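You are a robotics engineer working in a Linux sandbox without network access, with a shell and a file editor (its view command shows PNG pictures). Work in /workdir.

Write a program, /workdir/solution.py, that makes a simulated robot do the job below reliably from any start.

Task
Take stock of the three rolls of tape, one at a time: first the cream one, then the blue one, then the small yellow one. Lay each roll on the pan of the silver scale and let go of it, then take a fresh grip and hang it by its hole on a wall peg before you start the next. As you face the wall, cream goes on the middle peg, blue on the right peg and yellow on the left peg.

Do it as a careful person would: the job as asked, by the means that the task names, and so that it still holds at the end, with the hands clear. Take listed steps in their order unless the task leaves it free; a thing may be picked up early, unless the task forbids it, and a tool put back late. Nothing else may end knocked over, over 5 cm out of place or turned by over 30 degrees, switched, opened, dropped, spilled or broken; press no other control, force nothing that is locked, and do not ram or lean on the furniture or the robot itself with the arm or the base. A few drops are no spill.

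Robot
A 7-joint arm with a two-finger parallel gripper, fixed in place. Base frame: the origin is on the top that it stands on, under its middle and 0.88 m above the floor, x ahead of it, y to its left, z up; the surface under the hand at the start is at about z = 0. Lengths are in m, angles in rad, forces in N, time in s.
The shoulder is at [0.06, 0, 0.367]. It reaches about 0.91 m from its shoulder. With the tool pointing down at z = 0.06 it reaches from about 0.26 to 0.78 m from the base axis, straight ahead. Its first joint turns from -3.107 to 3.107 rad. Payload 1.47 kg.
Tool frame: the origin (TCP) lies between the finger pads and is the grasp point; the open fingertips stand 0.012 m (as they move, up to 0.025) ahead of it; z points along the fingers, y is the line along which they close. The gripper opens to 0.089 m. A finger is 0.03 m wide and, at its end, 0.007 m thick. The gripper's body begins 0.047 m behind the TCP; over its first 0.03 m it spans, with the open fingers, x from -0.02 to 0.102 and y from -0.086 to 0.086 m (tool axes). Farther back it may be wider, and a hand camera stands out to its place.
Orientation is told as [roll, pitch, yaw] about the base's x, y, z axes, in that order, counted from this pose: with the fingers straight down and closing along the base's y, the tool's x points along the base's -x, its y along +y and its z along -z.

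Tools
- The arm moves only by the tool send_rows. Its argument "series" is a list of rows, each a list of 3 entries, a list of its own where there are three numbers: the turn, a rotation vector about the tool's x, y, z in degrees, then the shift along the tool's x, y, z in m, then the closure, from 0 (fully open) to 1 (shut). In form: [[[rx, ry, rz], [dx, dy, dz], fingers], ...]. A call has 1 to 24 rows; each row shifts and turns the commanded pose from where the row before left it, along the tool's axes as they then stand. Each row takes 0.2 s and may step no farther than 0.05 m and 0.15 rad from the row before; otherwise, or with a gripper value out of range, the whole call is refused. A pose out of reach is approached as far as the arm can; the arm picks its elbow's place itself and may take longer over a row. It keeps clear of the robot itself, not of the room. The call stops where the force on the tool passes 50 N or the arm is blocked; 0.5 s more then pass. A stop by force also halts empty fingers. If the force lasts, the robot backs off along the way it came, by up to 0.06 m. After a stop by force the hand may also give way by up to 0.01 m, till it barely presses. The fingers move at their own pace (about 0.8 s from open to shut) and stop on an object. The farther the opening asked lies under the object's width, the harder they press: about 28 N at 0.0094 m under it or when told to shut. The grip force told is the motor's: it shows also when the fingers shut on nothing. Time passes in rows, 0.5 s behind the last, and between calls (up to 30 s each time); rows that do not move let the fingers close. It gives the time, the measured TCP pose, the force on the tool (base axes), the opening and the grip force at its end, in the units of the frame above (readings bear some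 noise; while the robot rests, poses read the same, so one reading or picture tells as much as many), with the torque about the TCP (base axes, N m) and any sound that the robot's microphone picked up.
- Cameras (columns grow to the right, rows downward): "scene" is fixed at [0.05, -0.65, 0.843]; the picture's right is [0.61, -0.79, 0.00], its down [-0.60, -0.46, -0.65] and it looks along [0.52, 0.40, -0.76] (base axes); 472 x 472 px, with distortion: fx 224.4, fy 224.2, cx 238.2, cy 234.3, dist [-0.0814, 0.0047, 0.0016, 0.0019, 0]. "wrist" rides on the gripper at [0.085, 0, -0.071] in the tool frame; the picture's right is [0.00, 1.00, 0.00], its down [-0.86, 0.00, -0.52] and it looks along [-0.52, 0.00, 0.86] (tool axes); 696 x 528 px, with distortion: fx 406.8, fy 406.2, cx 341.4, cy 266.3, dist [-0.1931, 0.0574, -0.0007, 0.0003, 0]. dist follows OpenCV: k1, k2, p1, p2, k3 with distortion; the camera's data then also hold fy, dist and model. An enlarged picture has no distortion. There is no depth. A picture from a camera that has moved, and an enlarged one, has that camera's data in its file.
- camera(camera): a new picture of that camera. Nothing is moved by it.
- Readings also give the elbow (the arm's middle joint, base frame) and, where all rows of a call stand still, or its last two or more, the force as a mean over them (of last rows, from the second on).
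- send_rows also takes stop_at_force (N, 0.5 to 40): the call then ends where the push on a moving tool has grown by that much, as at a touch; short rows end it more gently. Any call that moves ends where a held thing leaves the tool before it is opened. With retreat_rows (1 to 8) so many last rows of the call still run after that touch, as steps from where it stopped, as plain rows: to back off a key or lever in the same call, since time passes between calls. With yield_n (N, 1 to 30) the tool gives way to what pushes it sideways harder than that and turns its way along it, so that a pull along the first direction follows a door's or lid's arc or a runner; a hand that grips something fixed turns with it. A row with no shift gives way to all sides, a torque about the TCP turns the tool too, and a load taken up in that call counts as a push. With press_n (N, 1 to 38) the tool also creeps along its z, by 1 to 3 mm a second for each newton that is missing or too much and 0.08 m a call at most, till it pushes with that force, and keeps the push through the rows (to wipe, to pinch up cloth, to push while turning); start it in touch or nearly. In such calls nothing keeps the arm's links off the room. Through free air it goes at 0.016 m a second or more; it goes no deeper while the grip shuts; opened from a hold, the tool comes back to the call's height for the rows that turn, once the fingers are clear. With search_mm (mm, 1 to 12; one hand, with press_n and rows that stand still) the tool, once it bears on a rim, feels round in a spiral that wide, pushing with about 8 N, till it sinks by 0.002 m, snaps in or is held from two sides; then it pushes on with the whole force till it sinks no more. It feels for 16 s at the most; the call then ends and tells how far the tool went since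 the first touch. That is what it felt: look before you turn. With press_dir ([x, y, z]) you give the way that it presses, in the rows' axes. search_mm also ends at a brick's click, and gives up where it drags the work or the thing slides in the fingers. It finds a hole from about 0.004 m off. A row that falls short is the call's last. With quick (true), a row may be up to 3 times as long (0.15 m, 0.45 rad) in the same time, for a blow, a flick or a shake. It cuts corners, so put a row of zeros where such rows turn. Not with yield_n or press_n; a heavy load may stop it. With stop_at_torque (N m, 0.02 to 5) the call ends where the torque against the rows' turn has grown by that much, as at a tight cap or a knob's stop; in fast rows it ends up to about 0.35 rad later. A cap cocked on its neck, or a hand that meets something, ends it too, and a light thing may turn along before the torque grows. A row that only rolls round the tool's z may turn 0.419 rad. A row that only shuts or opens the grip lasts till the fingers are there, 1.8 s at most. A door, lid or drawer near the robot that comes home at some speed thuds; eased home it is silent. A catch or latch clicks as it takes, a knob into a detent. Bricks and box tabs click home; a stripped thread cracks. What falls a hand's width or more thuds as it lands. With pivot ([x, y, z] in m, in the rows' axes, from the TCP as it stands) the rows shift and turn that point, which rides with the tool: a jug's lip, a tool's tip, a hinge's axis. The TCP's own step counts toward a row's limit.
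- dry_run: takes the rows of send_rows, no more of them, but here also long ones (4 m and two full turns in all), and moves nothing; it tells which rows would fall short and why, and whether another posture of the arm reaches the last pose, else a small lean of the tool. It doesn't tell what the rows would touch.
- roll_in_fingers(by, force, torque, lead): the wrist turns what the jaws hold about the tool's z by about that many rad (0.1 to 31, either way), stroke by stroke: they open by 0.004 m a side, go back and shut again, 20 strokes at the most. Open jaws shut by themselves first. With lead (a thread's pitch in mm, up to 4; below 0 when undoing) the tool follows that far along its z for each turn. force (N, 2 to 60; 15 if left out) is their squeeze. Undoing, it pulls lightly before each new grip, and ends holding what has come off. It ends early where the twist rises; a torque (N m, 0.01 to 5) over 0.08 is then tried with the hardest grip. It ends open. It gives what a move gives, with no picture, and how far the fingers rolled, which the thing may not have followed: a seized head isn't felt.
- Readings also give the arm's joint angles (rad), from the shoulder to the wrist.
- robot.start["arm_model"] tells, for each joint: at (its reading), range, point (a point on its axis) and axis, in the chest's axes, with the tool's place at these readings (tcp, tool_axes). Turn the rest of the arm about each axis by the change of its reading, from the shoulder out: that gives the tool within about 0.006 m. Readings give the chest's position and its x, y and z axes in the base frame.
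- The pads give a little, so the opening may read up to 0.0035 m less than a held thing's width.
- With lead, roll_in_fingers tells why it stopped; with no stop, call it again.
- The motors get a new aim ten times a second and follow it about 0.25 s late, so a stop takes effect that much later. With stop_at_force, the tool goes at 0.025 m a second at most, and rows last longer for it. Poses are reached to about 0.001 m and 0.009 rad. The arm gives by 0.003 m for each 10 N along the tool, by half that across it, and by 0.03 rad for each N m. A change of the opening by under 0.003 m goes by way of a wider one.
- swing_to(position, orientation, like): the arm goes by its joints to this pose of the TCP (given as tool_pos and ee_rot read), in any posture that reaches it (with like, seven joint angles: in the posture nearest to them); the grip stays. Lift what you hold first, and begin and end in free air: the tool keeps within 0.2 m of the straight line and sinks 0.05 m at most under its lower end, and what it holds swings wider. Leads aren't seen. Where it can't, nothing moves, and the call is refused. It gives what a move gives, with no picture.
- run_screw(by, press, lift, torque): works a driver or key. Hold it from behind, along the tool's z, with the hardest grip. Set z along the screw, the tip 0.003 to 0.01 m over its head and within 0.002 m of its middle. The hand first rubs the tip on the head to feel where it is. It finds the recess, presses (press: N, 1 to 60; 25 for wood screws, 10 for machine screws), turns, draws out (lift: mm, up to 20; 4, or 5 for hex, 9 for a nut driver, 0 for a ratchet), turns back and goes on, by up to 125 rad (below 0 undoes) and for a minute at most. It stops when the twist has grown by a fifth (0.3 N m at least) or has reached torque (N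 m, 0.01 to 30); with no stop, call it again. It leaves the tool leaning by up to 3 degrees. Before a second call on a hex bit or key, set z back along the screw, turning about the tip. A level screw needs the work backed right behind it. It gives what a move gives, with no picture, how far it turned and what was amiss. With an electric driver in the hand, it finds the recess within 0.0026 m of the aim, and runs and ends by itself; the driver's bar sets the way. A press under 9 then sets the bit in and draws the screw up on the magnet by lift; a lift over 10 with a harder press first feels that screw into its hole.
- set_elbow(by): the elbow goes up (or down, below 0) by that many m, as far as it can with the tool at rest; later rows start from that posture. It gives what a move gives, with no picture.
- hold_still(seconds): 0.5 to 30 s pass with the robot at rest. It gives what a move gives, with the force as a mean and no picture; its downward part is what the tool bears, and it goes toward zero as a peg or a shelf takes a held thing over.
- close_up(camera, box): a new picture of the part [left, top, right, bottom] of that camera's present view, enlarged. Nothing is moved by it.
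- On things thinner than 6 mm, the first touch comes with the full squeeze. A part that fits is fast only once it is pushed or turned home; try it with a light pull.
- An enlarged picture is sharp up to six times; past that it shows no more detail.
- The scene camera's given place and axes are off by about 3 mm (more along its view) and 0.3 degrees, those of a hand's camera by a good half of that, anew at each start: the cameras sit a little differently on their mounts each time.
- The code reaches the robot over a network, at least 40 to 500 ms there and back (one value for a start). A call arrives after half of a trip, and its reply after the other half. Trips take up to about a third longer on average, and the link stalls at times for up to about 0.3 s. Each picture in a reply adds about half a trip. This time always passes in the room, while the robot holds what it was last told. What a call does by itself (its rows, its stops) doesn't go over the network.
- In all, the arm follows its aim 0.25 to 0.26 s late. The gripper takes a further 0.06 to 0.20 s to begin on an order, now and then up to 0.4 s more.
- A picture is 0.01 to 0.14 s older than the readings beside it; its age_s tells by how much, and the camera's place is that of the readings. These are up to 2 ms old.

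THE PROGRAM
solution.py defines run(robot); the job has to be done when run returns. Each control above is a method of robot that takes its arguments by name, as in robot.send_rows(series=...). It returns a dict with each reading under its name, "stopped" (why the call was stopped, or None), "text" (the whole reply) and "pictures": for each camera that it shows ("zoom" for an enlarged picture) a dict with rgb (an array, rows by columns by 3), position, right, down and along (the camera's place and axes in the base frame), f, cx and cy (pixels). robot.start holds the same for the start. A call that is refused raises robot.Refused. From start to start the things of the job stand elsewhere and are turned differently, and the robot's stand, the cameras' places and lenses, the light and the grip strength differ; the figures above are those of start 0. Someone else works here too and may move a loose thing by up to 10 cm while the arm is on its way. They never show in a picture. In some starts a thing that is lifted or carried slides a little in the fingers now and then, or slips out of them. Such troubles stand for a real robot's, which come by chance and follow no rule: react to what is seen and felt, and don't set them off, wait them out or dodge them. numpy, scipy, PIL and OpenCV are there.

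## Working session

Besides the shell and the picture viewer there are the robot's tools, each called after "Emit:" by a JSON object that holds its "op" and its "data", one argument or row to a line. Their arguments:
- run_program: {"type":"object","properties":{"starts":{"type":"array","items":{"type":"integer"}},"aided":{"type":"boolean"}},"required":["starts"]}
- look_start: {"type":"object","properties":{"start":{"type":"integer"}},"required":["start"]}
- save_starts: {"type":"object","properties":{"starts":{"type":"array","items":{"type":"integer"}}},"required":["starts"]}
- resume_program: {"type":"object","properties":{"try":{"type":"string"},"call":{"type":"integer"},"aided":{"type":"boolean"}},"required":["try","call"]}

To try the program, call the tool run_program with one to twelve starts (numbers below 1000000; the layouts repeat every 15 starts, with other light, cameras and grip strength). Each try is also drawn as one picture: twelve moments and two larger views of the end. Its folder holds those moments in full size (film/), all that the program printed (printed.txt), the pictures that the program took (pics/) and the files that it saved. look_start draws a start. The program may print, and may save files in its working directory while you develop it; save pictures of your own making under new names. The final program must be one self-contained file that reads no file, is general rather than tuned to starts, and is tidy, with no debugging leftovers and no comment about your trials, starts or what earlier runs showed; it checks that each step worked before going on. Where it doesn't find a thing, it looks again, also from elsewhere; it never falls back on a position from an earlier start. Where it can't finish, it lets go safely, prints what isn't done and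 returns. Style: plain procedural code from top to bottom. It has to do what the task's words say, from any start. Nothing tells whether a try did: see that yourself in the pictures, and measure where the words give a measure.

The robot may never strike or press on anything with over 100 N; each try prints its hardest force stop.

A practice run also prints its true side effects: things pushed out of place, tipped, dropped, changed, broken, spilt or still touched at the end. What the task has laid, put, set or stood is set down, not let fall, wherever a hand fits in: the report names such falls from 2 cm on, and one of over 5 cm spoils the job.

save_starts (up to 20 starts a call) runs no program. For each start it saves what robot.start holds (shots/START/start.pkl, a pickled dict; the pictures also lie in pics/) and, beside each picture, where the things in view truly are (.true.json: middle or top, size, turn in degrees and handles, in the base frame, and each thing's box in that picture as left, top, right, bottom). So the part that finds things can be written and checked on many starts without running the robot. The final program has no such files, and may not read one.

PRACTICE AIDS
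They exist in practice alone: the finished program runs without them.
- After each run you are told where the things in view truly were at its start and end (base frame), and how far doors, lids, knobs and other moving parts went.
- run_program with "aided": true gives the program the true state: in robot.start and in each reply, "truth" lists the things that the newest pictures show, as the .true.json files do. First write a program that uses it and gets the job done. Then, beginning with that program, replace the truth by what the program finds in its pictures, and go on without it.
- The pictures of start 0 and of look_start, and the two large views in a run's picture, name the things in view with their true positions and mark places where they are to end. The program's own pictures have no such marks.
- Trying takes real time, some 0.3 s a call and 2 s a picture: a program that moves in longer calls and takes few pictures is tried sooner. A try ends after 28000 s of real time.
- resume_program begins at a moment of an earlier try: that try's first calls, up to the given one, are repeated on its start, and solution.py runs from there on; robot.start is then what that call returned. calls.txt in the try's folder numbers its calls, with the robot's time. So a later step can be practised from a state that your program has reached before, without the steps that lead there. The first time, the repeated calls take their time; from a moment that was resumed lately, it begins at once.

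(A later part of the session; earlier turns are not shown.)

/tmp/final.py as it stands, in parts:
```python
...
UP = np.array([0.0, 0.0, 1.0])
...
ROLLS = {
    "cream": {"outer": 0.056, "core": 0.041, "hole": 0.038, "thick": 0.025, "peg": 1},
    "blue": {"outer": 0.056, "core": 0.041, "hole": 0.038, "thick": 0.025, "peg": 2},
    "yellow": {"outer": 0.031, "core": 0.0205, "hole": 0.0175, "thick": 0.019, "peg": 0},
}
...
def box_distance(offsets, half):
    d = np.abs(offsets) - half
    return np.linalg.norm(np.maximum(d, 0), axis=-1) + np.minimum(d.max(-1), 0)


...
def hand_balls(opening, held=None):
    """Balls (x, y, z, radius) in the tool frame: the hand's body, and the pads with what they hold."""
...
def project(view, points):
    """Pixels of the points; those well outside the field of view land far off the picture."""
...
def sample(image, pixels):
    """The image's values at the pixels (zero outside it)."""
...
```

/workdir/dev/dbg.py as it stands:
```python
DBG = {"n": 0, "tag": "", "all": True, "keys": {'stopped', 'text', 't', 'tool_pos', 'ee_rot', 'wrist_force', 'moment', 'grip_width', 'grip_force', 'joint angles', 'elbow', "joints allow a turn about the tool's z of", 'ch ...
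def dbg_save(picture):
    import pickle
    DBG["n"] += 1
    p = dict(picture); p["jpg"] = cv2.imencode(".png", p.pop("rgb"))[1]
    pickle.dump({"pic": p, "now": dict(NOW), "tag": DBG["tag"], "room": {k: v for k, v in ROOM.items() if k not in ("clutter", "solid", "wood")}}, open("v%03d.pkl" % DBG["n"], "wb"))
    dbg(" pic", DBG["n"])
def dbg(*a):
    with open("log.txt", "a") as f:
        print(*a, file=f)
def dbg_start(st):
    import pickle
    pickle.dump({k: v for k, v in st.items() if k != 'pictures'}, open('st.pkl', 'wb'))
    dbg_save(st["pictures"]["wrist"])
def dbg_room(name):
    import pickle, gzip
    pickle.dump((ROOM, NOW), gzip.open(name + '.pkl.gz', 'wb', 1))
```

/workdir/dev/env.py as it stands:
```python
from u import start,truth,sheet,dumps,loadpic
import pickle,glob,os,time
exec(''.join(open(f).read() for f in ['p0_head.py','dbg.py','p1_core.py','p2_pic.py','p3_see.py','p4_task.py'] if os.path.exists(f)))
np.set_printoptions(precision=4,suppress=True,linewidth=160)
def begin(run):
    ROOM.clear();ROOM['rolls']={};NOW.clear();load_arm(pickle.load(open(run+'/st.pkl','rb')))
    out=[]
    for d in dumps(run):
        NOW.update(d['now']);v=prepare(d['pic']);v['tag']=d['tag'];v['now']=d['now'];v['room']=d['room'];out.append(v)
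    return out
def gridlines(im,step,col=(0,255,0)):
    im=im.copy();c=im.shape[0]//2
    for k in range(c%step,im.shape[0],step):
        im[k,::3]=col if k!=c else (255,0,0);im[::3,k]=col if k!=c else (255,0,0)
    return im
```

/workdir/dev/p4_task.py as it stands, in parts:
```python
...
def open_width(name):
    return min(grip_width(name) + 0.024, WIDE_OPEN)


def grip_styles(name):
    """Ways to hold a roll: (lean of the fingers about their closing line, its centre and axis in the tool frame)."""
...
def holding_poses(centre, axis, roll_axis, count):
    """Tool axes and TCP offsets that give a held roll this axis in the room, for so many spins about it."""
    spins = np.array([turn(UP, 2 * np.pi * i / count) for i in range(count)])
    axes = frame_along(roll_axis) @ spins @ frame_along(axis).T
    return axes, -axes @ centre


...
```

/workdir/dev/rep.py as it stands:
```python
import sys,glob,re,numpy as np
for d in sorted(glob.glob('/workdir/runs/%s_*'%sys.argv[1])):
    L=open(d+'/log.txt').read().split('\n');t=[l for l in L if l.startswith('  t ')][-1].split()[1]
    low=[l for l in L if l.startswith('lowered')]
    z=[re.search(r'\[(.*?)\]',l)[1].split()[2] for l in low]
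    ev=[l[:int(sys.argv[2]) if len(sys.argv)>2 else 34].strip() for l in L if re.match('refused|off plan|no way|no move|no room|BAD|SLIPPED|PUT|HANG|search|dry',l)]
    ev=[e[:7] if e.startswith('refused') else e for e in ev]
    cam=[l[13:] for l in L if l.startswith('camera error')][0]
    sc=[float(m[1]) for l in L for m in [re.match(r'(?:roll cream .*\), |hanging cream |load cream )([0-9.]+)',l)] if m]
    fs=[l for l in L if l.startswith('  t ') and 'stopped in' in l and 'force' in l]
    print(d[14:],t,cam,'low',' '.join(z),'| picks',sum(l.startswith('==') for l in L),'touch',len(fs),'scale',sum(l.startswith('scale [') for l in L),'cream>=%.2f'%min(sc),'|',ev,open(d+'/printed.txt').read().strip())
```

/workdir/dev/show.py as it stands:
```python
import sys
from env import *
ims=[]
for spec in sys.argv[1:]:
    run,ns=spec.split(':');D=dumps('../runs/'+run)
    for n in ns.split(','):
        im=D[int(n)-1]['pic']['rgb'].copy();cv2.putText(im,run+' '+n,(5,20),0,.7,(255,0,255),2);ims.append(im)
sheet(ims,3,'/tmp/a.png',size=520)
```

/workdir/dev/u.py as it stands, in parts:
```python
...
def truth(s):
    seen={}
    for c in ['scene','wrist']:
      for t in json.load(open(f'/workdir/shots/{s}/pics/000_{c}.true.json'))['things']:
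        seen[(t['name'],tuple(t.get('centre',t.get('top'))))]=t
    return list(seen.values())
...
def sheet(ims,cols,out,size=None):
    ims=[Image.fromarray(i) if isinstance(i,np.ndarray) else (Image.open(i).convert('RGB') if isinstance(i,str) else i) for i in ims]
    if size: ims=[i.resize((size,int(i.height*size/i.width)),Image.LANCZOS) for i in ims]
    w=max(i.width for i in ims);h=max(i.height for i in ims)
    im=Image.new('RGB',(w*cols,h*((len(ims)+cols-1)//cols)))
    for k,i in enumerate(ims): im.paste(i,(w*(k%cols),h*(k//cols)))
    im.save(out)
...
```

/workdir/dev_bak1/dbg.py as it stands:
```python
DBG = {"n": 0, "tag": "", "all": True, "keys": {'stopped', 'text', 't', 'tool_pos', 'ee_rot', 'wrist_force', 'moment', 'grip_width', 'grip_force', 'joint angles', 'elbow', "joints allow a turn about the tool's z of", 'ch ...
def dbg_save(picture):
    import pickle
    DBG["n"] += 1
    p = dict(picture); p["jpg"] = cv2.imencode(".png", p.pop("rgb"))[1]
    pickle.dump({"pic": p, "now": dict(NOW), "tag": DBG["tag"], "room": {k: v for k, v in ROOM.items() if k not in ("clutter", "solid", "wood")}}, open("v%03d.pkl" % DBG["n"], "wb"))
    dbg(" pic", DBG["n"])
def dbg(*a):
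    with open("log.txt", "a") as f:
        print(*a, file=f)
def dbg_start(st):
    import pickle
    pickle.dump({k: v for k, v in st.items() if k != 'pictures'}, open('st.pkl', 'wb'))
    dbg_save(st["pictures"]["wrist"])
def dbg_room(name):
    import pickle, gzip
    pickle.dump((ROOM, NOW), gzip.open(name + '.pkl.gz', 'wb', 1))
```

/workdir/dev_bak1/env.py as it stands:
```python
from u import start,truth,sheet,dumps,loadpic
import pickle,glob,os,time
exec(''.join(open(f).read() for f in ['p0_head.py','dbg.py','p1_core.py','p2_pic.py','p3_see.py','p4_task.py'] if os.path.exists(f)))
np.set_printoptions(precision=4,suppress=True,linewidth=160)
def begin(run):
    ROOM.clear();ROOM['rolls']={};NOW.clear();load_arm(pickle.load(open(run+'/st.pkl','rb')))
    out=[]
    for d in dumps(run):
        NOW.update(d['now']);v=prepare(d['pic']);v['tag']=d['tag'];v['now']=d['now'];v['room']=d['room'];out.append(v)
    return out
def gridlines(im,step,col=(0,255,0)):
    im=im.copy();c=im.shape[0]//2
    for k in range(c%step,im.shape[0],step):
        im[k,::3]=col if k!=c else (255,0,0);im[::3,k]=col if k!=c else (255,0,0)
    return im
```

Emit:
{"op": "run_program", "data": {
  "starts": [106,107,112,113,114,115,116,117,118,119,120,121]
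}}

```text
start 106: the program ran to its end; ended at 294 s after 217 calls; force stops 0; side effects: none; picture: runs/016_start106/film.png
truly, at the start (base frame, m): masking tape middle [0.216, 0.076, 0.013], turned 136.0 degrees; parts scale pan top [0.453, 0.16, 0.018], turned 90.0 degrees; middle wall peg top [0.45, 0.53, 0.443], turned 0.0 degrees; masking tape middle [0.697, 0.171, 0.013], turned 162.0 degrees; right wall peg top [0.65, 0.53, 0.443], turned 0.0 degrees; insulating tape middle [0.189, 0.206, 0.01], turned -98.0 degrees; left wall peg top [0.25, 0.53, 0.443], turned 0.0 degrees
truly, at the end (base frame, m): masking tape middle [0.45, 0.516, 0.405], turned 4.0 degrees; parts scale pan top [0.453, 0.16, 0.018], turned 90.0 degrees; middle wall peg top [0.45, 0.53, 0.443], turned 0.0 degrees; masking tape middle [0.65, 0.515, 0.406], turned -1.0 degrees; right wall peg top [0.65, 0.53, 0.443], turned 0.0 degrees; insulating tape middle [0.25, 0.531, 0.426], turned 180.0 degrees; left wall peg top [0.25, 0.53, 0.443], turned 0.0 degrees; red reject bin middle [0.371, 0.415, 0.05], turned 0.0 degrees
truly, parts that move: right side bench drawer slides from 0 (shut) to 465 (open) mm: 0 at the start, 0 to 0 on the way, 0 at the end; parts scale tare button slides from 0 (shut) to 2 (open) mm: -0 at the start, -0 to -0 on the way, -0 at the end

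start 107: the program ran to its end; ended at 344 s after 218 calls; force stops 0; side effects: none; picture: runs/016_start107/film.png
truly, at the start (base frame, m): masking tape middle [0.448, -0.23, 0.013], turned 171.0 degrees; parts scale pan top [0.248, -0.213, 0.018], turned -90.0 degrees; middle wall peg top [0.2, -0.53, 0.443], turned 180.0 degrees; masking tape middle [0.104, -0.443, 0.013], turned 36.0 degrees; right wall peg top [0.0, -0.53, 0.443], turned 180.0 degrees; insulating tape middle [0.6, -0.217, 0.01], turned 53.0 degrees; left wall peg top [0.4, -0.53, 0.443], turned 180.0 degrees
truly, at the end (base frame, m): masking tape middle [0.2, -0.53, 0.406], turned -19.0 degrees; parts scale pan top [0.248, -0.213, 0.018], turned -90.0 degrees; middle wall peg top [0.2, -0.53, 0.443], turned 180.0 degrees; masking tape middle [0.0, -0.53, 0.405], turned -13.0 degrees; right wall peg top [0.0, -0.53, 0.443], turned 180.0 degrees; insulating tape middle [0.4, -0.518, 0.426], turned 5.0 degrees; left wall peg top [0.4, -0.53, 0.443], turned 180.0 degrees; red reject bin middle [0.33, -0.468, 0.05], turned 180.0 degrees
truly, parts that move: parts scale tare button slides from 0 (shut) to 2 (open) mm: -0 at the start, -0 to -0 on the way, -0 at the end; right side bench drawer slides from 0 (shut) to 465 (open) mm: 0 at the start, 0 to 0 on the way, 0 at the end

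start 112: the program ran to its end; ended at 324 s after 234 calls; force stops 0; side effects: none; picture: runs/016_start112/film.png
truly, at the start (base frame, m): masking tape middle [0.46, -0.143, 0.013], turned -90.0 degrees; parts scale pan top [0.298, -0.103, 0.018], turned -90.0 degrees; middle wall peg top [0.25, -0.53, 0.443], turned -180.0 degrees; masking tape middle [0.042, -0.328, 0.013], turned 2.0 degrees; right wall peg top [0.05, -0.53, 0.443], turned -180.0 degrees; insulating tape middle [0.507, -0.018, 0.01], turned -152.0 degrees; left wall peg top [0.45, -0.53, 0.443], turned -180.0 degrees
truly, at the end (base frame, m): masking tape middle [0.25, -0.511, 0.405], turned -2.0 degrees; parts scale pan top [0.298, -0.103, 0.018], turned -90.0 degrees; middle wall peg top [0.25, -0.53, 0.443], turned -180.0 degrees; masking tape middle [0.05, -0.528, 0.406], turned 4.0 degrees; right wall peg top [0.05, -0.53, 0.443], turned -180.0 degrees; insulating tape middle [0.45, -0.53, 0.426], turned -86.0 degrees; left wall peg top [0.45, -0.53, 0.443], turned -180.0 degrees
truly, parts that move: right side bench drawer slides from 0 (shut) to 465 (open) mm: 0 at the start, 0 to 0 on the way, 0 at the end; parts scale tare button slides from 0 (shut) to 2 (open) mm: -0 at the start, -0 to -0 on the way, -0 at the end

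start 113: the program ran to its end; ended at 467 s after 355 calls; force stops 0; side effects: none; picture: runs/016_start113/film.png
truly, at the start (base frame, m): masking tape middle [0.531, 0.065, 0.013], turned 2.0 degrees; parts scale pan top [0.298, -0.016, 0.018], turned -90.0 degrees; middle wall peg top [0.25, -0.48, 0.443], turned 180.0 degrees; masking tape middle [0.221, -0.272, 0.013], turned 176.0 degrees; right wall peg top [0.05, -0.48, 0.443], turned 180.0 degrees; insulating tape middle [0.657, 0.018, 0.01], turned 98.0 degrees; left wall peg top [0.45, -0.48, 0.443], turned 180.0 degrees
truly, at the end (base frame, m): masking tape middle [0.249, -0.476, 0.405], turned -11.0 degrees; parts scale pan top [0.298, -0.016, 0.018], turned -90.0 degrees; middle wall peg top [0.25, -0.48, 0.443], turned 180.0 degrees; masking tape middle [0.05, -0.477, 0.406], turned -10.0 degrees; insulating tape middle [0.45, -0.481, 0.426], turned -176.0 degrees; left wall peg top [0.45, -0.48, 0.443], turned 180.0 degrees; red reject bin middle [0.38, -0.273, 0.05], turned -179.0 degrees
truly, parts that move: right side bench drawer slides from 0 (shut) to 465 (open) mm: 0 at the start, 0 to 0 on the way, 0 at the end; parts scale tare button slides from 0 (shut) to 2 (open) mm: -0 at the start, -0 to -0 on the way, -0 at the end

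start 114: the program ran to its end; ended at 271 s after 195 calls; force stops 0; side effects: none; picture: runs/016_start114/film.png
truly, at the start (base frame, m): masking tape middle [0.468, -0.034, 0.013], turned 95.0 degrees; parts scale pan top [0.298, -0.114, 0.018], turned -90.0 degrees; middle wall peg top [0.25, -0.53, 0.443], turned 180.0 degrees; masking tape middle [0.133, -0.349, 0.013], turned -122.0 degrees; right wall peg top [0.05, -0.53, 0.443], turned 180.0 degrees; insulating tape middle [0.59, -0.084, 0.01], turned -107.0 degrees; left wall peg top [0.45, -0.53, 0.443], turned 180.0 degrees
truly, at the end (base frame, m): masking tape middle [0.25, -0.514, 0.405], turned -1.0 degrees; parts scale pan top [0.298, -0.114, 0.018], turned -90.0 degrees; middle wall peg top [0.25, -0.53, 0.443], turned 180.0 degrees; masking tape middle [0.05, -0.516, 0.406], turned 7.0 degrees; right wall peg top [0.05, -0.53, 0.443], turned 180.0 degrees; insulating tape middle [0.45, -0.514, 0.427], turned -179.0 degrees; left wall peg top [0.45, -0.53, 0.443], turned 180.0 degrees
truly, parts that move: right side bench drawer slides from 0 (shut) to 465 (open) mm: 0 at the start, 0 to 0 on the way, 0 at the end; parts scale tare button slides from 0 (shut) to 2 (open) mm: -0 at the start, -0 to -0 on the way, -0 at the end

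start 115: the program ran to its end; ended at 340 s after 206 calls; force stops 0; side effects: none; picture: runs/016_start115/film.png
truly, at the start (base frame, m): masking tape middle [0.342, -0.108, 0.013], turned -57.0 degrees; parts scale pan top [0.46, -0.233, 0.018], turned 45.0 degrees; middle wall peg top [0.693, 0.056, 0.443], turned -45.0 degrees; masking tape middle [0.568, -0.46, 0.013], turned 8.0 degrees; right wall peg top [0.834, -0.085, 0.443], turned -45.0 degrees; insulating tape middle [0.183, -0.18, 0.01], turned -84.0 degrees; left wall peg top [0.552, 0.198, 0.443], turned -45.0 degrees
truly, at the end (base frame, m): masking tape middle [0.681, 0.045, 0.406], turned 139.0 degrees; parts scale pan top [0.46, -0.233, 0.018], turned 45.0 degrees; middle wall peg top [0.693, 0.056, 0.443], turned -45.0 degrees; masking tape middle [0.822, -0.098, 0.405], turned 134.0 degrees; right wall peg top [0.834, -0.085, 0.443], turned -45.0 degrees; insulating tape middle [0.551, 0.197, 0.426], turned -40.0 degrees; left wall peg top [0.552, 0.198, 0.443], turned -45.0 degrees; red reject bin middle [0.582, 0.005, 0.05], turned -45.0 degrees; green pass bin middle [0.441, 0.146, 0.05], turned -45.0 degrees
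truly, parts that move: right side bench drawer slides from 0 (shut) to 465 (open) mm: 0 at the start, 0 to 0 on the way, 0 at the end; parts scale tare button slides from 0 (shut) to 2 (open) mm: -0 at the start, -0 to -0 on the way, -0 at the end

start 116: the program ran to its end; ended at 356 s after 203 calls; force stops 0; side effects: none; picture: runs/016_start116/film.png
truly, at the start (base frame, m): masking tape middle [0.453, -0.194, 0.013], turned 171.0 degrees; parts scale pan top [0.248, -0.193, 0.018], turned -90.0 degrees; middle wall peg top [0.2, -0.53, 0.443], turned 180.0 degrees; masking tape middle [0.014, -0.21, 0.013], turned 35.0 degrees; right wall peg top [0.0, -0.53, 0.443], turned 180.0 degrees; insulating tape middle [0.485, -0.051, 0.01], turned -128.0 degrees; left wall peg top [0.4, -0.53, 0.443], turned 180.0 degrees
truly, at the end (base frame, m): masking tape middle [0.2, -0.529, 0.406], turned -14.0 degrees; parts scale pan top [0.248, -0.193, 0.018], turned -90.0 degrees; middle wall peg top [0.2, -0.53, 0.443], turned 180.0 degrees; masking tape middle [0.0, -0.529, 0.405], turned 166.0 degrees; right wall peg top [0.0, -0.53, 0.443], turned 180.0 degrees; insulating tape middle [0.4, -0.514, 0.427], turned -179.0 degrees; left wall peg top [0.4, -0.53, 0.443], turned 180.0 degrees
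truly, parts that move: right side bench drawer slides from 0 (shut) to 465 (open) mm: 0 at the start, 0 to 0 on the way, 0 at the end; parts scale tare button slides from 0 (shut) to 2 (open) mm: -0 at the start, -0 to -0 on the way, -0 at the end

start 117: the program ran to its end; ended at 270 s after 194 calls; force stops 0; side effects: none; picture: runs/016_start117/film.png
truly, at the start (base frame, m): masking tape middle [0.46, -0.252, 0.013], turned -90.0 degrees; parts scale pan top [0.298, -0.212, 0.018], turned -90.0 degrees; middle wall peg top [0.25, -0.53, 0.443], turned 180.0 degrees; masking tape middle [0.135, -0.488, 0.013], turned 102.0 degrees; right wall peg top [0.05, -0.53, 0.443], turned 180.0 degrees; insulating tape middle [0.521, -0.104, 0.01], turned 37.0 degrees; left wall peg top [0.45, -0.53, 0.443], turned 180.0 degrees
truly, at the end (base frame, m): masking tape middle [0.25, -0.529, 0.405], turned -14.0 degrees; parts scale pan top [0.298, -0.212, 0.018], turned -90.0 degrees; masking tape middle [0.398, -0.409, 0.017], turned 1.0 degrees; right wall peg top [0.05, -0.53, 0.443], turned 180.0 degrees; insulating tape middle [0.521, -0.104, 0.01], turned 37.0 degrees; left wall peg top [0.45, -0.53, 0.443], turned 180.0 degrees; red reject bin middle [0.38, -0.467, 0.05], turned 180.0 degrees; parts scale middle [0.28, -0.212, 0.009], turned -90.0 degrees; parts scale tare button middle [0.194, -0.267, 0.019], slid to -0.0 (shut 0.0, open 0.002); green pass bin middle [0.58, -0.467, 0.05], turned 180.0 degrees; lid middle [0.77, -0.415, 0.164], turned 180.0 degrees; rinse water bottle middle [0.77, -0.415, 0.084], turned 180.0 degrees
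truly, parts that move: right side bench drawer slides from 0 (shut) to 465 (open) mm: 0 at the start, 0 to 0 on the way, 0 at the end; parts scale tare button slides from 0 (shut) to 2 (open) mm: -0 at the start, -0 to -0 on the way, -0 at the end
Not done: the blue roll is neither weighed nor hung. Not begun: yellow.

start 118: the program ran to its end; ended at 320 s after 207 calls; force stops 0; side effects: none; picture: runs/016_start118/film.png
truly, at the start (base frame, m): masking tape middle [0.522, -0.015, 0.013], turned -96.0 degrees; parts scale pan top [0.298, 0.032, 0.018], turned -90.0 degrees; middle wall peg top [0.25, -0.53, 0.443], turned 180.0 degrees; masking tape middle [0.129, -0.181, 0.013], turned -20.0 degrees; right wall peg top [0.05, -0.53, 0.443], turned 180.0 degrees; insulating tape middle [0.694, 0.011, 0.01], turned 5.0 degrees; left wall peg top [0.45, -0.53, 0.443], turned 180.0 degrees
truly, at the end (base frame, m): masking tape middle [0.25, -0.529, 0.406], turned 173.0 degrees; parts scale pan top [0.298, 0.032, 0.018], turned -90.0 degrees; middle wall peg top [0.25, -0.53, 0.443], turned 180.0 degrees; masking tape middle [0.05, -0.531, 0.405], turned -11.0 degrees; right wall peg top [0.05, -0.53, 0.443], turned 180.0 degrees; insulating tape middle [0.45, -0.513, 0.426], turned -179.0 degrees; left wall peg top [0.45, -0.53, 0.443], turned 180.0 degrees
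truly, parts that move: right side bench drawer slides from 0 (shut) to 465 (open) mm: 0 at the start, 0 to 0 on the way, 0 at the end; parts scale tare button slides from 0 (shut) to 2 (open) mm: -0 at the start, -0 to -0 on the way, -0 at the end

start 119: the program ran to its end; ended at 297 s after 207 calls; force stops 0; side effects: none; picture: runs/016_start119/film.png
truly, at the start (base frame, m): masking tape middle [0.475, -0.04, 0.013], turned 175.0 degrees; parts scale pan top [0.298, -0.043, 0.018], turned -90.0 degrees; middle wall peg top [0.25, -0.53, 0.443], turned -180.0 degrees; masking tape middle [0.073, -0.295, 0.013], turned 146.0 degrees; right wall peg top [0.05, -0.53, 0.443], turned -180.0 degrees; insulating tape middle [0.604, -0.017, 0.01], turned -2.0 degrees; left wall peg top [0.45, -0.53, 0.443], turned -180.0 degrees
truly, at the end (base frame, m): masking tape middle [0.25, -0.514, 0.405], turned 0.0 degrees; parts scale pan top [0.298, -0.043, 0.018], turned -90.0 degrees; middle wall peg top [0.25, -0.53, 0.443], turned -180.0 degrees; masking tape middle [0.049, -0.512, 0.405], turned -9.0 degrees; right wall peg top [0.05, -0.53, 0.443], turned -180.0 degrees; insulating tape middle [0.45, -0.512, 0.426], turned 8.0 degrees; left wall peg top [0.45, -0.53, 0.443], turned -180.0 degrees; red reject bin middle [0.38, -0.298, 0.05], turned -180.0 degrees
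truly, parts that move: right side bench drawer slides from 0 (shut) to 465 (open) mm: 0 at the start, 0 to 0 on the way, 0 at the end; parts scale tare button slides from 0 (shut) to 2 (open) mm: -0 at the start, -0 to -0 on the way, -0 at the end

start 120: the program ran to its end; ended at 285 s after 211 calls; force stops 0; side effects: none; picture: runs/016_start120/film.png
truly, at the start (base frame, m): masking tape middle [0.188, -0.259, 0.013], turned 6.0 degrees; parts scale pan top [0.16, -0.443, 0.018], turned 0.0 degrees; middle wall peg top [0.53, -0.45, 0.443], turned -90.0 degrees; masking tape middle [0.128, -0.744, 0.013], turned -142.0 degrees; right wall peg top [0.53, -0.65, 0.443], turned -90.0 degrees; insulating tape middle [0.019, -0.202, 0.01], turned 47.0 degrees; left wall peg top [0.53, -0.25, 0.443], turned -90.0 degrees
truly, at the end (base frame, m): masking tape middle [0.513, -0.45, 0.406], turned -89.0 degrees; parts scale pan top [0.16, -0.443, 0.018], turned 0.0 degrees; middle wall peg top [0.53, -0.45, 0.443], turned -90.0 degrees; masking tape middle [0.526, -0.651, 0.406], turned -102.0 degrees; right wall peg top [0.53, -0.65, 0.443], turned -90.0 degrees; insulating tape middle [0.515, -0.25, 0.426], turned 133.0 degrees; left wall peg top [0.53, -0.25, 0.443], turned -90.0 degrees; red reject bin middle [0.415, -0.361, 0.05], turned -90.0 degrees
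truly, parts that move: spray bottle trigger turns from 0 (shut) to 20 (open) degrees: -0 at the start, -0 to -0 on the way, -0 at the end; parts scale tare button slides from 0 (shut) to 2 (open) mm: -0 at the start, -0 to -0 on the way, -0 at the end

start 121: the program ran to its end; ended at 356 s after 221 calls; force stops 0; side effects: none; picture: runs/016_start121/film.png
truly, at the start (base frame, m): masking tape middle [0.216, 0.076, 0.013], turned 136.0 degrees; parts scale pan top [0.453, 0.16, 0.018], turned 90.0 degrees; middle wall peg top [0.45, 0.53, 0.443], turned 0.0 degrees; masking tape middle [0.697, 0.171, 0.013], turned 162.0 degrees; right wall peg top [0.65, 0.53, 0.443], turned 0.0 degrees; insulating tape middle [0.189, 0.206, 0.01], turned -98.0 degrees; left wall peg top [0.25, 0.53, 0.443], turned 0.0 degrees
truly, at the end (base frame, m): masking tape middle [0.449, 0.515, 0.405], turned 3.0 degrees; parts scale pan top [0.453, 0.16, 0.018], turned 90.0 degrees; middle wall peg top [0.45, 0.53, 0.443], turned 0.0 degrees; masking tape middle [0.649, 0.512, 0.406], turned -3.0 degrees; right wall peg top [0.65, 0.53, 0.443], turned 0.0 degrees; insulating tape middle [0.249, 0.516, 0.426], turned -180.0 degrees; left wall peg top [0.25, 0.53, 0.443], turned 0.0 degrees; red reject bin middle [0.371, 0.415, 0.05], turned 0.0 degrees
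truly, parts that move: spray bottle trigger turns from 0 (shut) to 20 (open) degrees: -0 at the start, -0 to -0 on the way, -0 at the end; right side bench drawer slides from 0 (shut) to 465 (open) mm: 0 at the start, 0 to 0 on the way, 0 at the end; parts scale tare button slides from 0 (shut) to 2 (open) mm: -0 at the start, -0 to -0 on the way, -0 at the end
```

```bash
cd /workdir; python3 dev/rep.py 016 | cut -c1-330; awk '/== blue/{f=1} f' runs/016_start117/log.txt | cut -c1-170 | sed -n 12,62p
```

```text
016_start106 294.3 [0.2 2.3 3.6] 0.37 low 0.8 1.3 -0.5 2.9 0. 2.9 | picks 7 touch 6 scale 2 cream>=0.51 | ['SLIPPED blue [0.699 0.173 0.095]', 'off plan [ 0.62 -0.03 -0.09  2.47'] 
016_start107 343.3 [ 2.2  1.3 -1.2] 0.5 low -0.2 3.1 -0.8 1.8 1.9 3.3 | picks 7 touch 6 scale 1 cream>=0.54 | ['no way', 'SLIPPED blue [ 0.421 -0.268  0.185', 'no way', 'no way', 'no way', 'no way', 'no way', 'off plan [-0.85  0.01  0.09  2.72'] 
016_start112 323.4 [ 1.2  0.4 -0.8] 0.52 low 0.5 3.8 0.6 4. 2.3 2.9 | picks 6 touch 6 scale 3 cream>=0.57 | ['refused', 'off plan [-2.19 -0.02 -0.13  2.7', 'off plan [-0.1  -0.02  0.06  2.41'] 
016_start113 466.6 [ 4.   0.3 -2.5] 0.58 low -0.6 2.3 -0.3 3.4 1.8 2.5 | picks 11 touch 6 scale 3 cream>=0.06 | ['BAD GRIP 0.0042', 'search cream (array([ 0.21744899,', 'SLIPPED blue [ 0.298 -0.016  0.101', 'search blue (array([ 0.12505441, -', 'no way', 'SLIPPED yellow [ 0.302 -0.113  0.1', 'SLIPPED yellow [ 0.253 -0.14   0.0']
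016_start114 271.0 [-0.8  2.4 -0.1] 0.58 low 1.3 1.9 -0.8 1.7 1.7 3.2 | picks 6 touch 6 scale 1 cream>=0.55 | ['off plan [-0.12 -0.01  0.24  2.36', 'off plan [-0.72  0.03  0.34  2.55'] 
016_start115 339.5 [-1.3  0.1  2.7] 0.45 low 0.7 1.5 0.4 -0.1 0.1 1.3 | picks 7 touch 6 scale 1 cream>=0.53 | ['BAD GRIP 0.0045'] 
016_start116 354.8 [ 0.5 -1.7 -0.5] 0.55 low -0.4 2.3 -1.3 1.7 0.9 4.4 | picks 6 touch 6 scale 2 cream>=0.52 | [] 
016_start117 270.4 [-0.8 -1.   1.6] 0.51 low -0.6 2.4 | picks 16 touch 2 scale 1 cream>=0.57 | ['SLIPPED blue [ 0.338 -0.348  0.222', 'no move of 0', 'no move of 0', 'no move of 0', 'no move of 0', 'no move of 0', 'no move of 0', 'no move of 0', 'no move of 0', 'no move of 0', 'no move of 0', 'no move of 0', 'no move of 0', 'no 
016_start118 319.9 [ 0.  -1.8  2. ] 0.55 low -0.5 1.5 2.2 2. 1.3 2.8 | picks 6 touch 6 scale 1 cream>=0.54 | ['off plan [-0.63 -0.03  0.21  2.41'] 
016_start119 297.2 [2.6 0.2 0.4] 0.49 low -1. 2.2 -1.1 1.8 1.7 2.1 | picks 6 touch 6 scale 1 cream>=0.49 | ['refused', 'refused', 'off plan [-0.64  0.04 -0.13  1.99', 'off plan [-0.79  0.   -0.03  2.04'] 
016_start120 284.5 [-0.   1.7  0.6] 0.54 low 1.4 2.3 1. 1.7 -0.5 1.7 | picks 6 touch 6 scale 2 cream>=0.53 | ['refused', 'off plan [-1.57  0.99  0.79  0.45'] 
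016_start121 355.2 [1.3 0.2 2.3] 0.5 low -0. 1. -0.2 0.6 -0.6 6.8 | picks 8 touch 6 scale 1 cream>=0.49 | ['SLIPPED cream [0.45  0.157 0.101]', 'SLIPPED yellow [0.451 0.153 0.118]'] 
  t 147.5 [0.1446, -0.4446, 0.0989] 0.0455 [-0.4, 0.2, -0.3]  
move 0 of 95 cost 0.26 [-1.2, 0.39, -0.18, 2.31, 0.14, 0.46, 1.92] room 0.033
 pic 23
roll blue (array([ 0.1334, -0.4883,  0.0125]), array([0., 0., 1.]), 0.77)
grip blue [ 0.145 -0.444  0.029] [ 0.    -0.045  0.016] [ 0.  0. -1.] shift [0.0006 0.     0.    ]
  t 148.8 [0.1458, -0.4442, 0.0992] 0.0455 [-0.1, -0.8, -0.3]  
  t 152.2 [0.1452, -0.4446, 0.029] 0.0455 [-0.7, 0.5, -0.3]  
  t 153.5 [0.145, -0.4445, 0.0286] 0.0208 [-0.2, 0.1, -0.4]  ['mean force']
 pic 24
load blue 0.69 1 shift [-1.1 -0.4 -0.2] axis [ 0.003 -0.006 -1.   ] [ 0.  0. -1.] 0.0208
  t 155.9 [0.1449, -0.4444, 0.1197] 0.0208 [0.5, -0.7, -1.8]  
  t 158.2 [0.2271, -0.4077, 0.1799] 0.0208 [0.1, 0.1, -0.6]  
  t 159.9 [0.2904, -0.3535, 0.2323] 0.0052 [-0.3, -0.2, 0.0]  
SLIPPED blue [ 0.338 -0.348  0.222]
  t 161.3 [0.2902, -0.3536, 0.2334] 0.0453 [0.6, -0.4, -0.4]  ['mean force']
== blue 
  t 163.3 [0.3599, -0.3126, 0.2319] 0.0453 [0.2, 0.4, 0.1]  
 pic 25
  t 165.9 [0.3298, -0.3088, 0.2317] 0.0453 [-0.8, -0.8, 0.2]  
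  t 167.5 [0.2999, -0.3024, 0.2284] 0.0453 [0.2, -0.5, 0.5]  
 pic 26
scale there? 1.80 1.82
flat 0.89 leaning 0.90 [-0.0002  0.0004  0.0021] [-0.02  0.01  1.  ]
roll blue (array([ 0.4001, -0.4117,  0.0125]), array([0., 0., 1.]), 0.89)
roll yellow (array([ 0.5213, -0.1065,  0.0095]), array([0., 0., 1.]), 0.77)
  t 169.6 [0.3, -0.3025, 0.2283] 0.0453 [-0.7, 0.2, -0.2]  ['mean force']
no move of 0
== blue 
  t 171.7 [0.3607, -0.3434, 0.2372] 0.0453 [-0.1, -0.5, -0.3]  
  t 173.3 [0.4225, -0.3768, 0.2319] 0.0453 [-0.2, -0.3, -0.6]  
 pic 27
  t 175.4 [0.4005, -0.3777, 0.2321] 0.0453 [0.0, -0.6, 1.0]  
  t 177.2 [0.3777, -0.3774, 0.2325] 0.0453 [-0.3, 0.7, 0.2]  
 pic 28
scale there? 1.82 1.83
flat 0.89 leaning 0.89 [-0.     0.     0.001] [ 0. -0.  1.]
roll blue (array([ 0.399 , -0.4106,  0.0125]), array([0., 0., 1.]), 0.89)
  t 179.1 [0.3778, -0.3774, 0.2323] 0.0453 [0.6, -0.6, 0.0]  ['mean force']
no move of 0
== blue 
  t 181.1 [0.4076, -0.3724, 0.2305] 0.0453 [0.7, 0.6, 0.4]  
  t 182.5 [0.4369, -0.3645, 0.2286] 0.0453 [0.0, 0.0, -0.6]  
 pic 29
  t 184.2 [0.4068, -0.3708, 0.2307] 0.0453 [0.1, 0.9, -0.1]  
  t 185.6 [0.3772, -0.3755, 0.2325] 0.0453 [0.3, 1.0, -0.3]  
 pic 30
scale there? 1.83 1.83
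flat 0.89 leaning 0.90 [-0.     -0.      0.0019] [0. 0. 1.]
roll blue (array([ 0.3985, -0.4108,  0.0125]), array([0., 0., 1.]), 0.89)
  t 187.7 [0.377, -0.3755, 0.2324] 0.0453 [0.1, -0.2, 0.1]  ['mean force']
no move of 0
```

```bash
cd /workdir/dev; python3 show.py 016_start117:3,25,26,28,30,24; python3 - <<'E'
from u import *
for s in (0,12,10,3):
    for t in truth(s):
        if 'bin' in t['name']: print(s,{k:v for k,v in t.items() if k!='box'})
E
for s in 35 36 37 38; do grep -E 'INJECT|TRUTH' ../runs/014_start$s/log.txt | cut -c1-260; done
```

```text
INJECT peg cream [0.44606211 0.46751259 0.44744837]
TRUTH [('masking tape', [0.459, 0.456, 0.425]), ('masking tape', [0.686, 0.36, 0.013]), ('insulating tape', [0.231, 0.248, 0.01])]
INJECT peg blue [0.65236161 0.47027934 0.44741563]
TRUTH [('masking tape', [0.443, 0.473, 0.017]), ('masking tape', [0.656, 0.469, 0.423]), ('insulating tape', [0.231, 0.248, 0.01])]
INJECT peg yellow [0.2484593  0.46904109 0.4459362 ]
TRUTH [('masking tape', [0.442, 0.481, 0.017]), ('masking tape', [0.65, 0.519, 0.405]), ('insulating tape', [0.245, 0.492, 0.035])]
INJECT peg cream [ 0.25253905 -0.46636905  0.44637023]
TRUTH [('masking tape', [0.25, -0.527, 0.405]), ('masking tape', [0.028, -0.363, 0.013]), ('insulating tape', [0.618, -0.217, 0.01])]
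INJECT peg yellow [ 0.4507624  -0.46859831  0.44548494]
TRUTH [('masking tape', [0.25, -0.527, 0.405]), ('masking tape', [0.333, -0.467, 0.017]), ('insulating tape', [0.527, -0.454, 0.014])]
INJECT peg cream [ 0.25235192 -0.46690183  0.44662712]
TRUTH [('masking tape', [0.25, -0.526, 0.406]), ('masking tape', [0.042, -0.328, 0.013]), ('insulating tape', [0.507, -0.018, 0.01])]
INJECT peg yellow [ 0.44800832 -0.47017929  0.45150341]
TRUTH [('masking tape', [0.25, -0.532, 0.405]), ('insulating tape', [0.45, -0.527, 0.426])]
INJECT peg cream [ 0.2529141  -0.41664689  0.44677276]
TRUTH [('masking tape', [0.244, -0.462, 0.406]), ('masking tape', [0.221, -0.272, 0.013]), ('insulating tape', [0.657, 0.018, 0.01])]
INJECT peg blue [ 0.05077869 -0.41571402  0.44803278]
TRUTH [('masking tape', [0.25, -0.462, 0.406]), ('masking tape', [0.05, -0.477, 0.406]), ('insulating tape', [0.657, 0.018, 0.01])]
```

View /tmp/a.png

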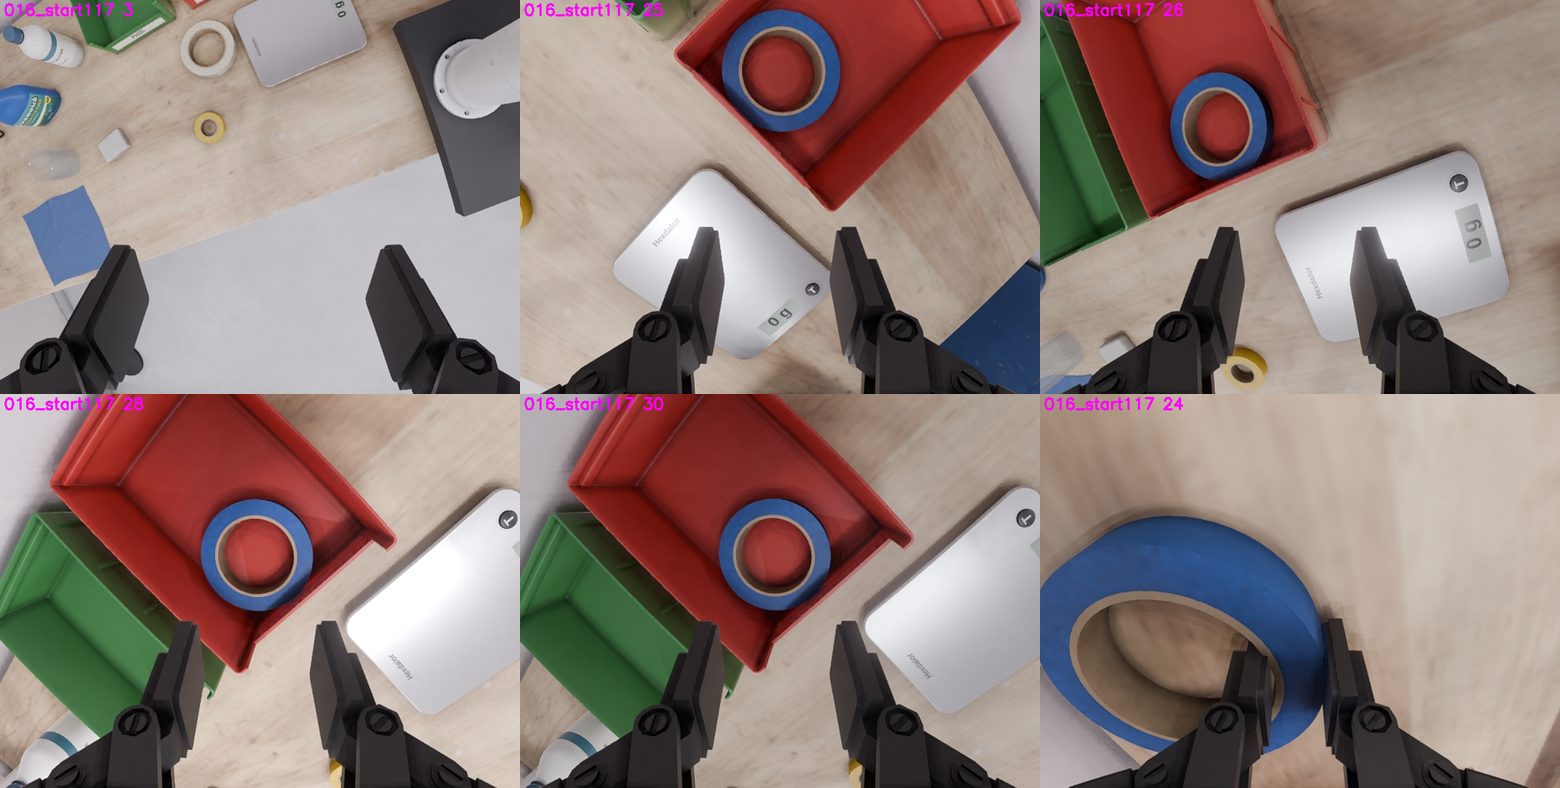

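```bash
cd /workdir/dev; python3 - <<'E'
from u import *
import json,glob
n=0
for f in sorted(glob.glob('/workdir/shots/*/pics/000_*.true.json')):
    for t in json.load(open(f))['things']:
        if 'bin' in t['name'] and n<3: print(f,t);n+=1
E
cat > t26.py <<'E'
from env import *
V=begin('../runs/016_start117')
mid=np.array([0.38,-0.467,0]);ims=[]
def dr(im,v,P,col):
    for a,b in zip(P[:-1],P[1:]):
        cv2.polylines(im,[np.round(project(v,np.linspace(a,b,12))*16).astype(np.int32)],False,col,1,cv2.LINE_AA,4)
for n in (25,26,28,13,14,21):
    v=V[n-1];im=v['rgb'].copy()
    for z,col in ((0.0,(0,255,255)),(0.1,(255,255,0))):
        dr(im,v,mid+np.array([[.083,.1175,z],[.083,-.1175,z],[-.083,-.1175,z],[-.083,.1175,z],[.083,.1175,z]]),col)
    cv2.putText(im,str(n),(5,20),0,.7,(255,0,255),2);ims.append(im)
sheet(ims,3,'/tmp/a.png',size=640)
E
python3 t26.py
```

```text
(no output)
```

View /tmp/a.png

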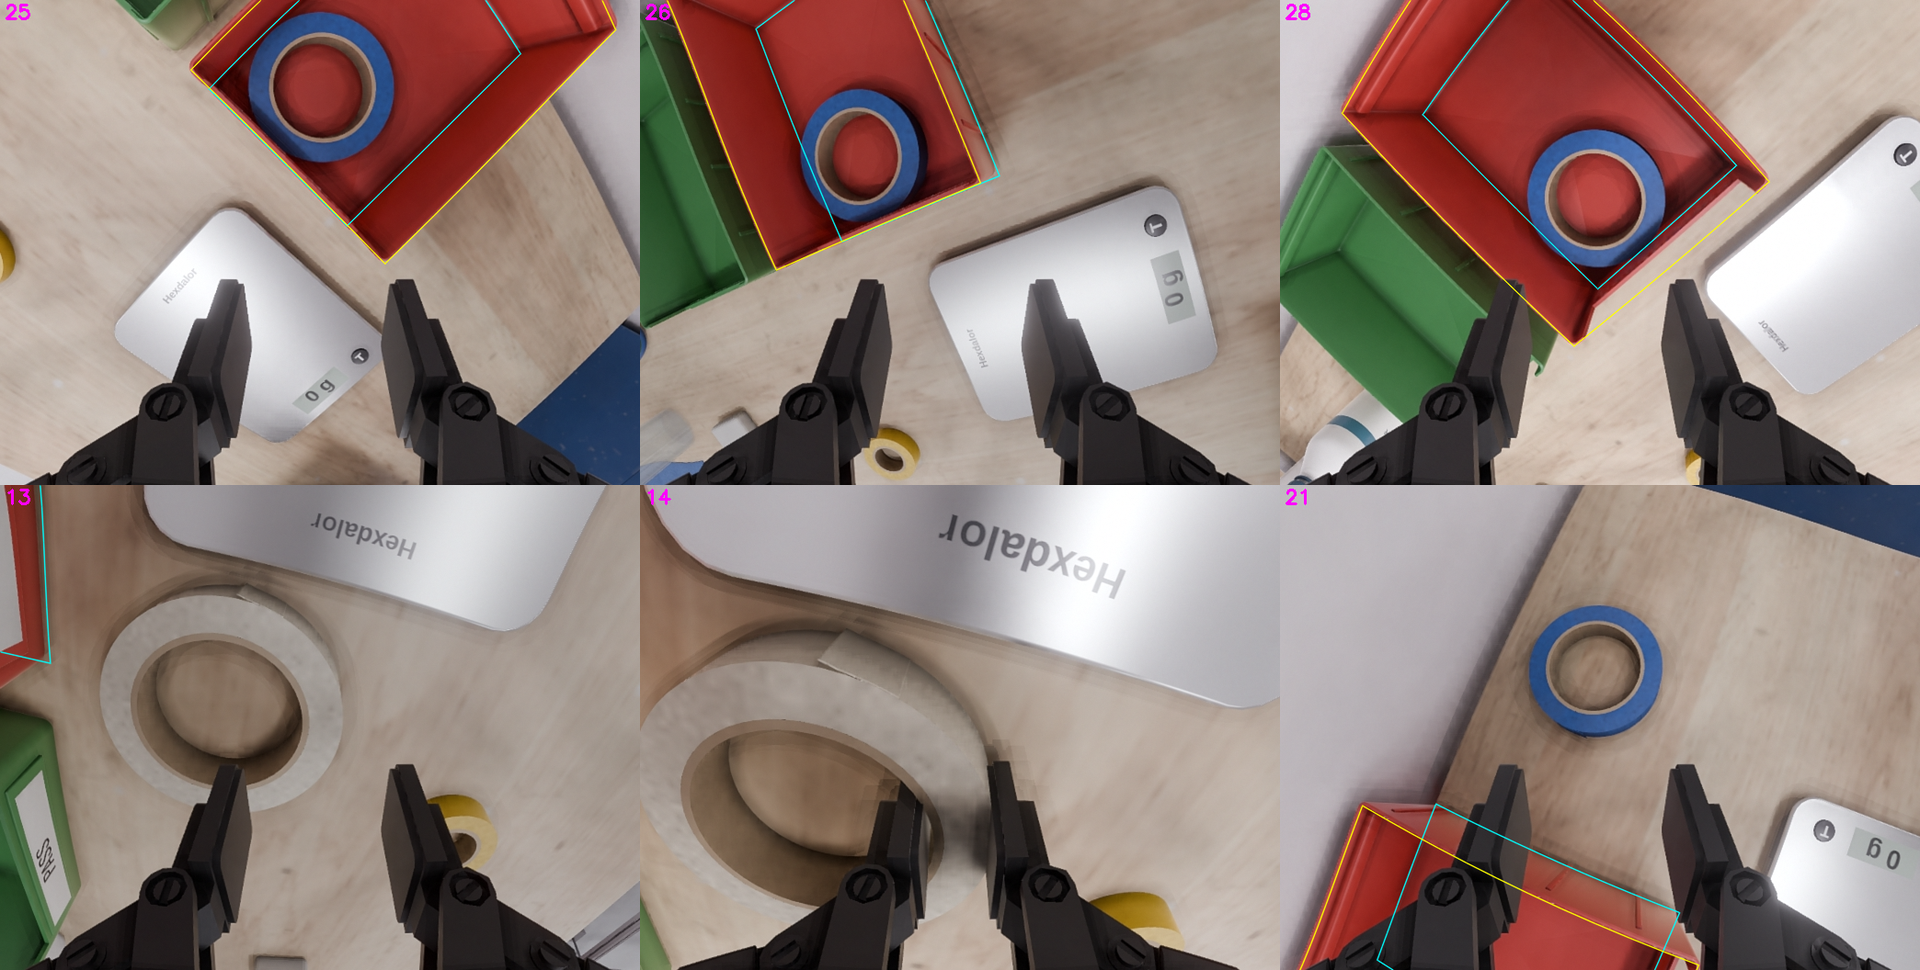

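```bash
cd /workdir/dev; cat > t27.py <<'E'
from env import *
V=begin('../runs/016_start117')
mid=np.array([0.38,-0.467,0]);v=V[27]
# colour along a vertical line on the front face, and the rim from above
for x in (-.04,0,.04):
    z=np.arange(0.04,0.1,0.002);P=mid+np.c_[z*0+x,z*0+.1175,z]
    c=sample(v['colour'],project(v,P));print(x,z[np.argmax(c[:,1]<0.5)],c[0].round(2))
for name,p in (('floor',[0,-.03,.004]),('green',[.2,0,.004]),('sidewall',[.08,0,.05])):
    print(name,[sample(V[n]['colour'],project(V[n],mid+np.array([p])))[0].round(2) for n in (1,24,25,27)])
def bin_dist(P,front):
    half=np.array([.083,.1175]);t=0.004
    boxes=[([s*(half[0]-t/2),0,.05],[t/2,half[1],.05]) for s in (-1,1)]+[([0,-half[1]+.005,.05],[half[0],.005,.05]),([0,half[1]-t/2,front/2],[half[0],t/2,front/2])]
    return np.min([box_distance(P-m,np.array(h)) for m,h in boxes],0)
for name in ('blue','yellow'):
  R=ROLLS[name]['outer']
  for front in (0.1,0.07):
    out=[]
    for y in np.linspace(-.1175+.005+R,.1175-.004-R,7):
        row=[]
        for x in np.linspace(0,.079-R,4):
            best=-1
            for lean,centre,axis in grip_styles(name):
                axes,off=holding_poses(centre,axis,UP,24)
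                B=np.vstack(hand_balls(open_width(name)))
                P=np.array([x,y,.004+ROLLS[name]['thick']/2])+off[:,None]+B[:,:3]@axes.transpose(0,2,1)
                d=np.min([(bin_dist(P+h*UP,front)-B[:,3]).min(1) for h in (0,.02,.04,.06,.08)],0)
                best=max(best,d.max())
            row.append(best*1000)
        out.append(row)
    print(name,front);print(np.round(out).T)
E
python3 t27.py
```

```text
-0.04 0.042 [ 4.79  0.57 -0.27]
0 0.044000000000000004 [ 4.81  0.61 -0.28]
0.04 0.05000000000000001 [ 4.75  0.71 -0.32]
floor [array([ 4.43,  1.08, -0.43], dtype=float32), array([ 4.31,  1.14, -0.47], dtype=float32), array([ 4.41,  1.09, -0.45], dtype=float32), array([ 4.38,  1.03, -0.46], dtype=float32)]
green [array([ 4.46, -0.02,  0.49], dtype=float32), array([0., 0., 0.], dtype=float32), array([3.75, 0.44, 0.39], dtype=float32), array([ 4.58, -0.02,  0.51], dtype=float32)]
sidewall [array([ 3.93,  1.61, -0.56], dtype=float32), array([0., 0., 0.], dtype=float32), array([ 3.97,  1.51, -0.54], dtype=float32), array([ 4.04,  1.51, -0.56], dtype=float32)]
blue 0.1
[[14. 14. 11.  6. 11. 14. 14.]
 [12. 12. 12.  7. 12. 12. 12.]
 [16. 16. 16.  7. 16. 16. 16.]
 [13. 13. 13.  7. 13. 13. 13.]]
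blue 0.07
[[14. 14. 14. 11. 11. 14. 14.]
 [12. 12. 12. 12. 12. 12. 12.]
 [16. 16. 16. 16. 16. 16. 16.]
 [13. 13. 13. 13. 13. 13. 13.]]
yellow 0.1
[[-7.  2.  3.  3.  3.  3. -5.]
 [-8.  1. 10. 11. 10.  6. -4.]
 [-7.  4.  6. 14.  7.  4. -5.]
 [-8. -3.  6. 16.  6. -3. -5.]]
yellow 0.07
[[-7.  2.  3.  3.  3.  3.  2.]
 [-8.  1. 10. 11. 10.  7.  3.]
 [-7.  4.  6. 14.  7.  4.  3.]
 [-8. -3.  6. 16.  6. -3.  3.]]
```

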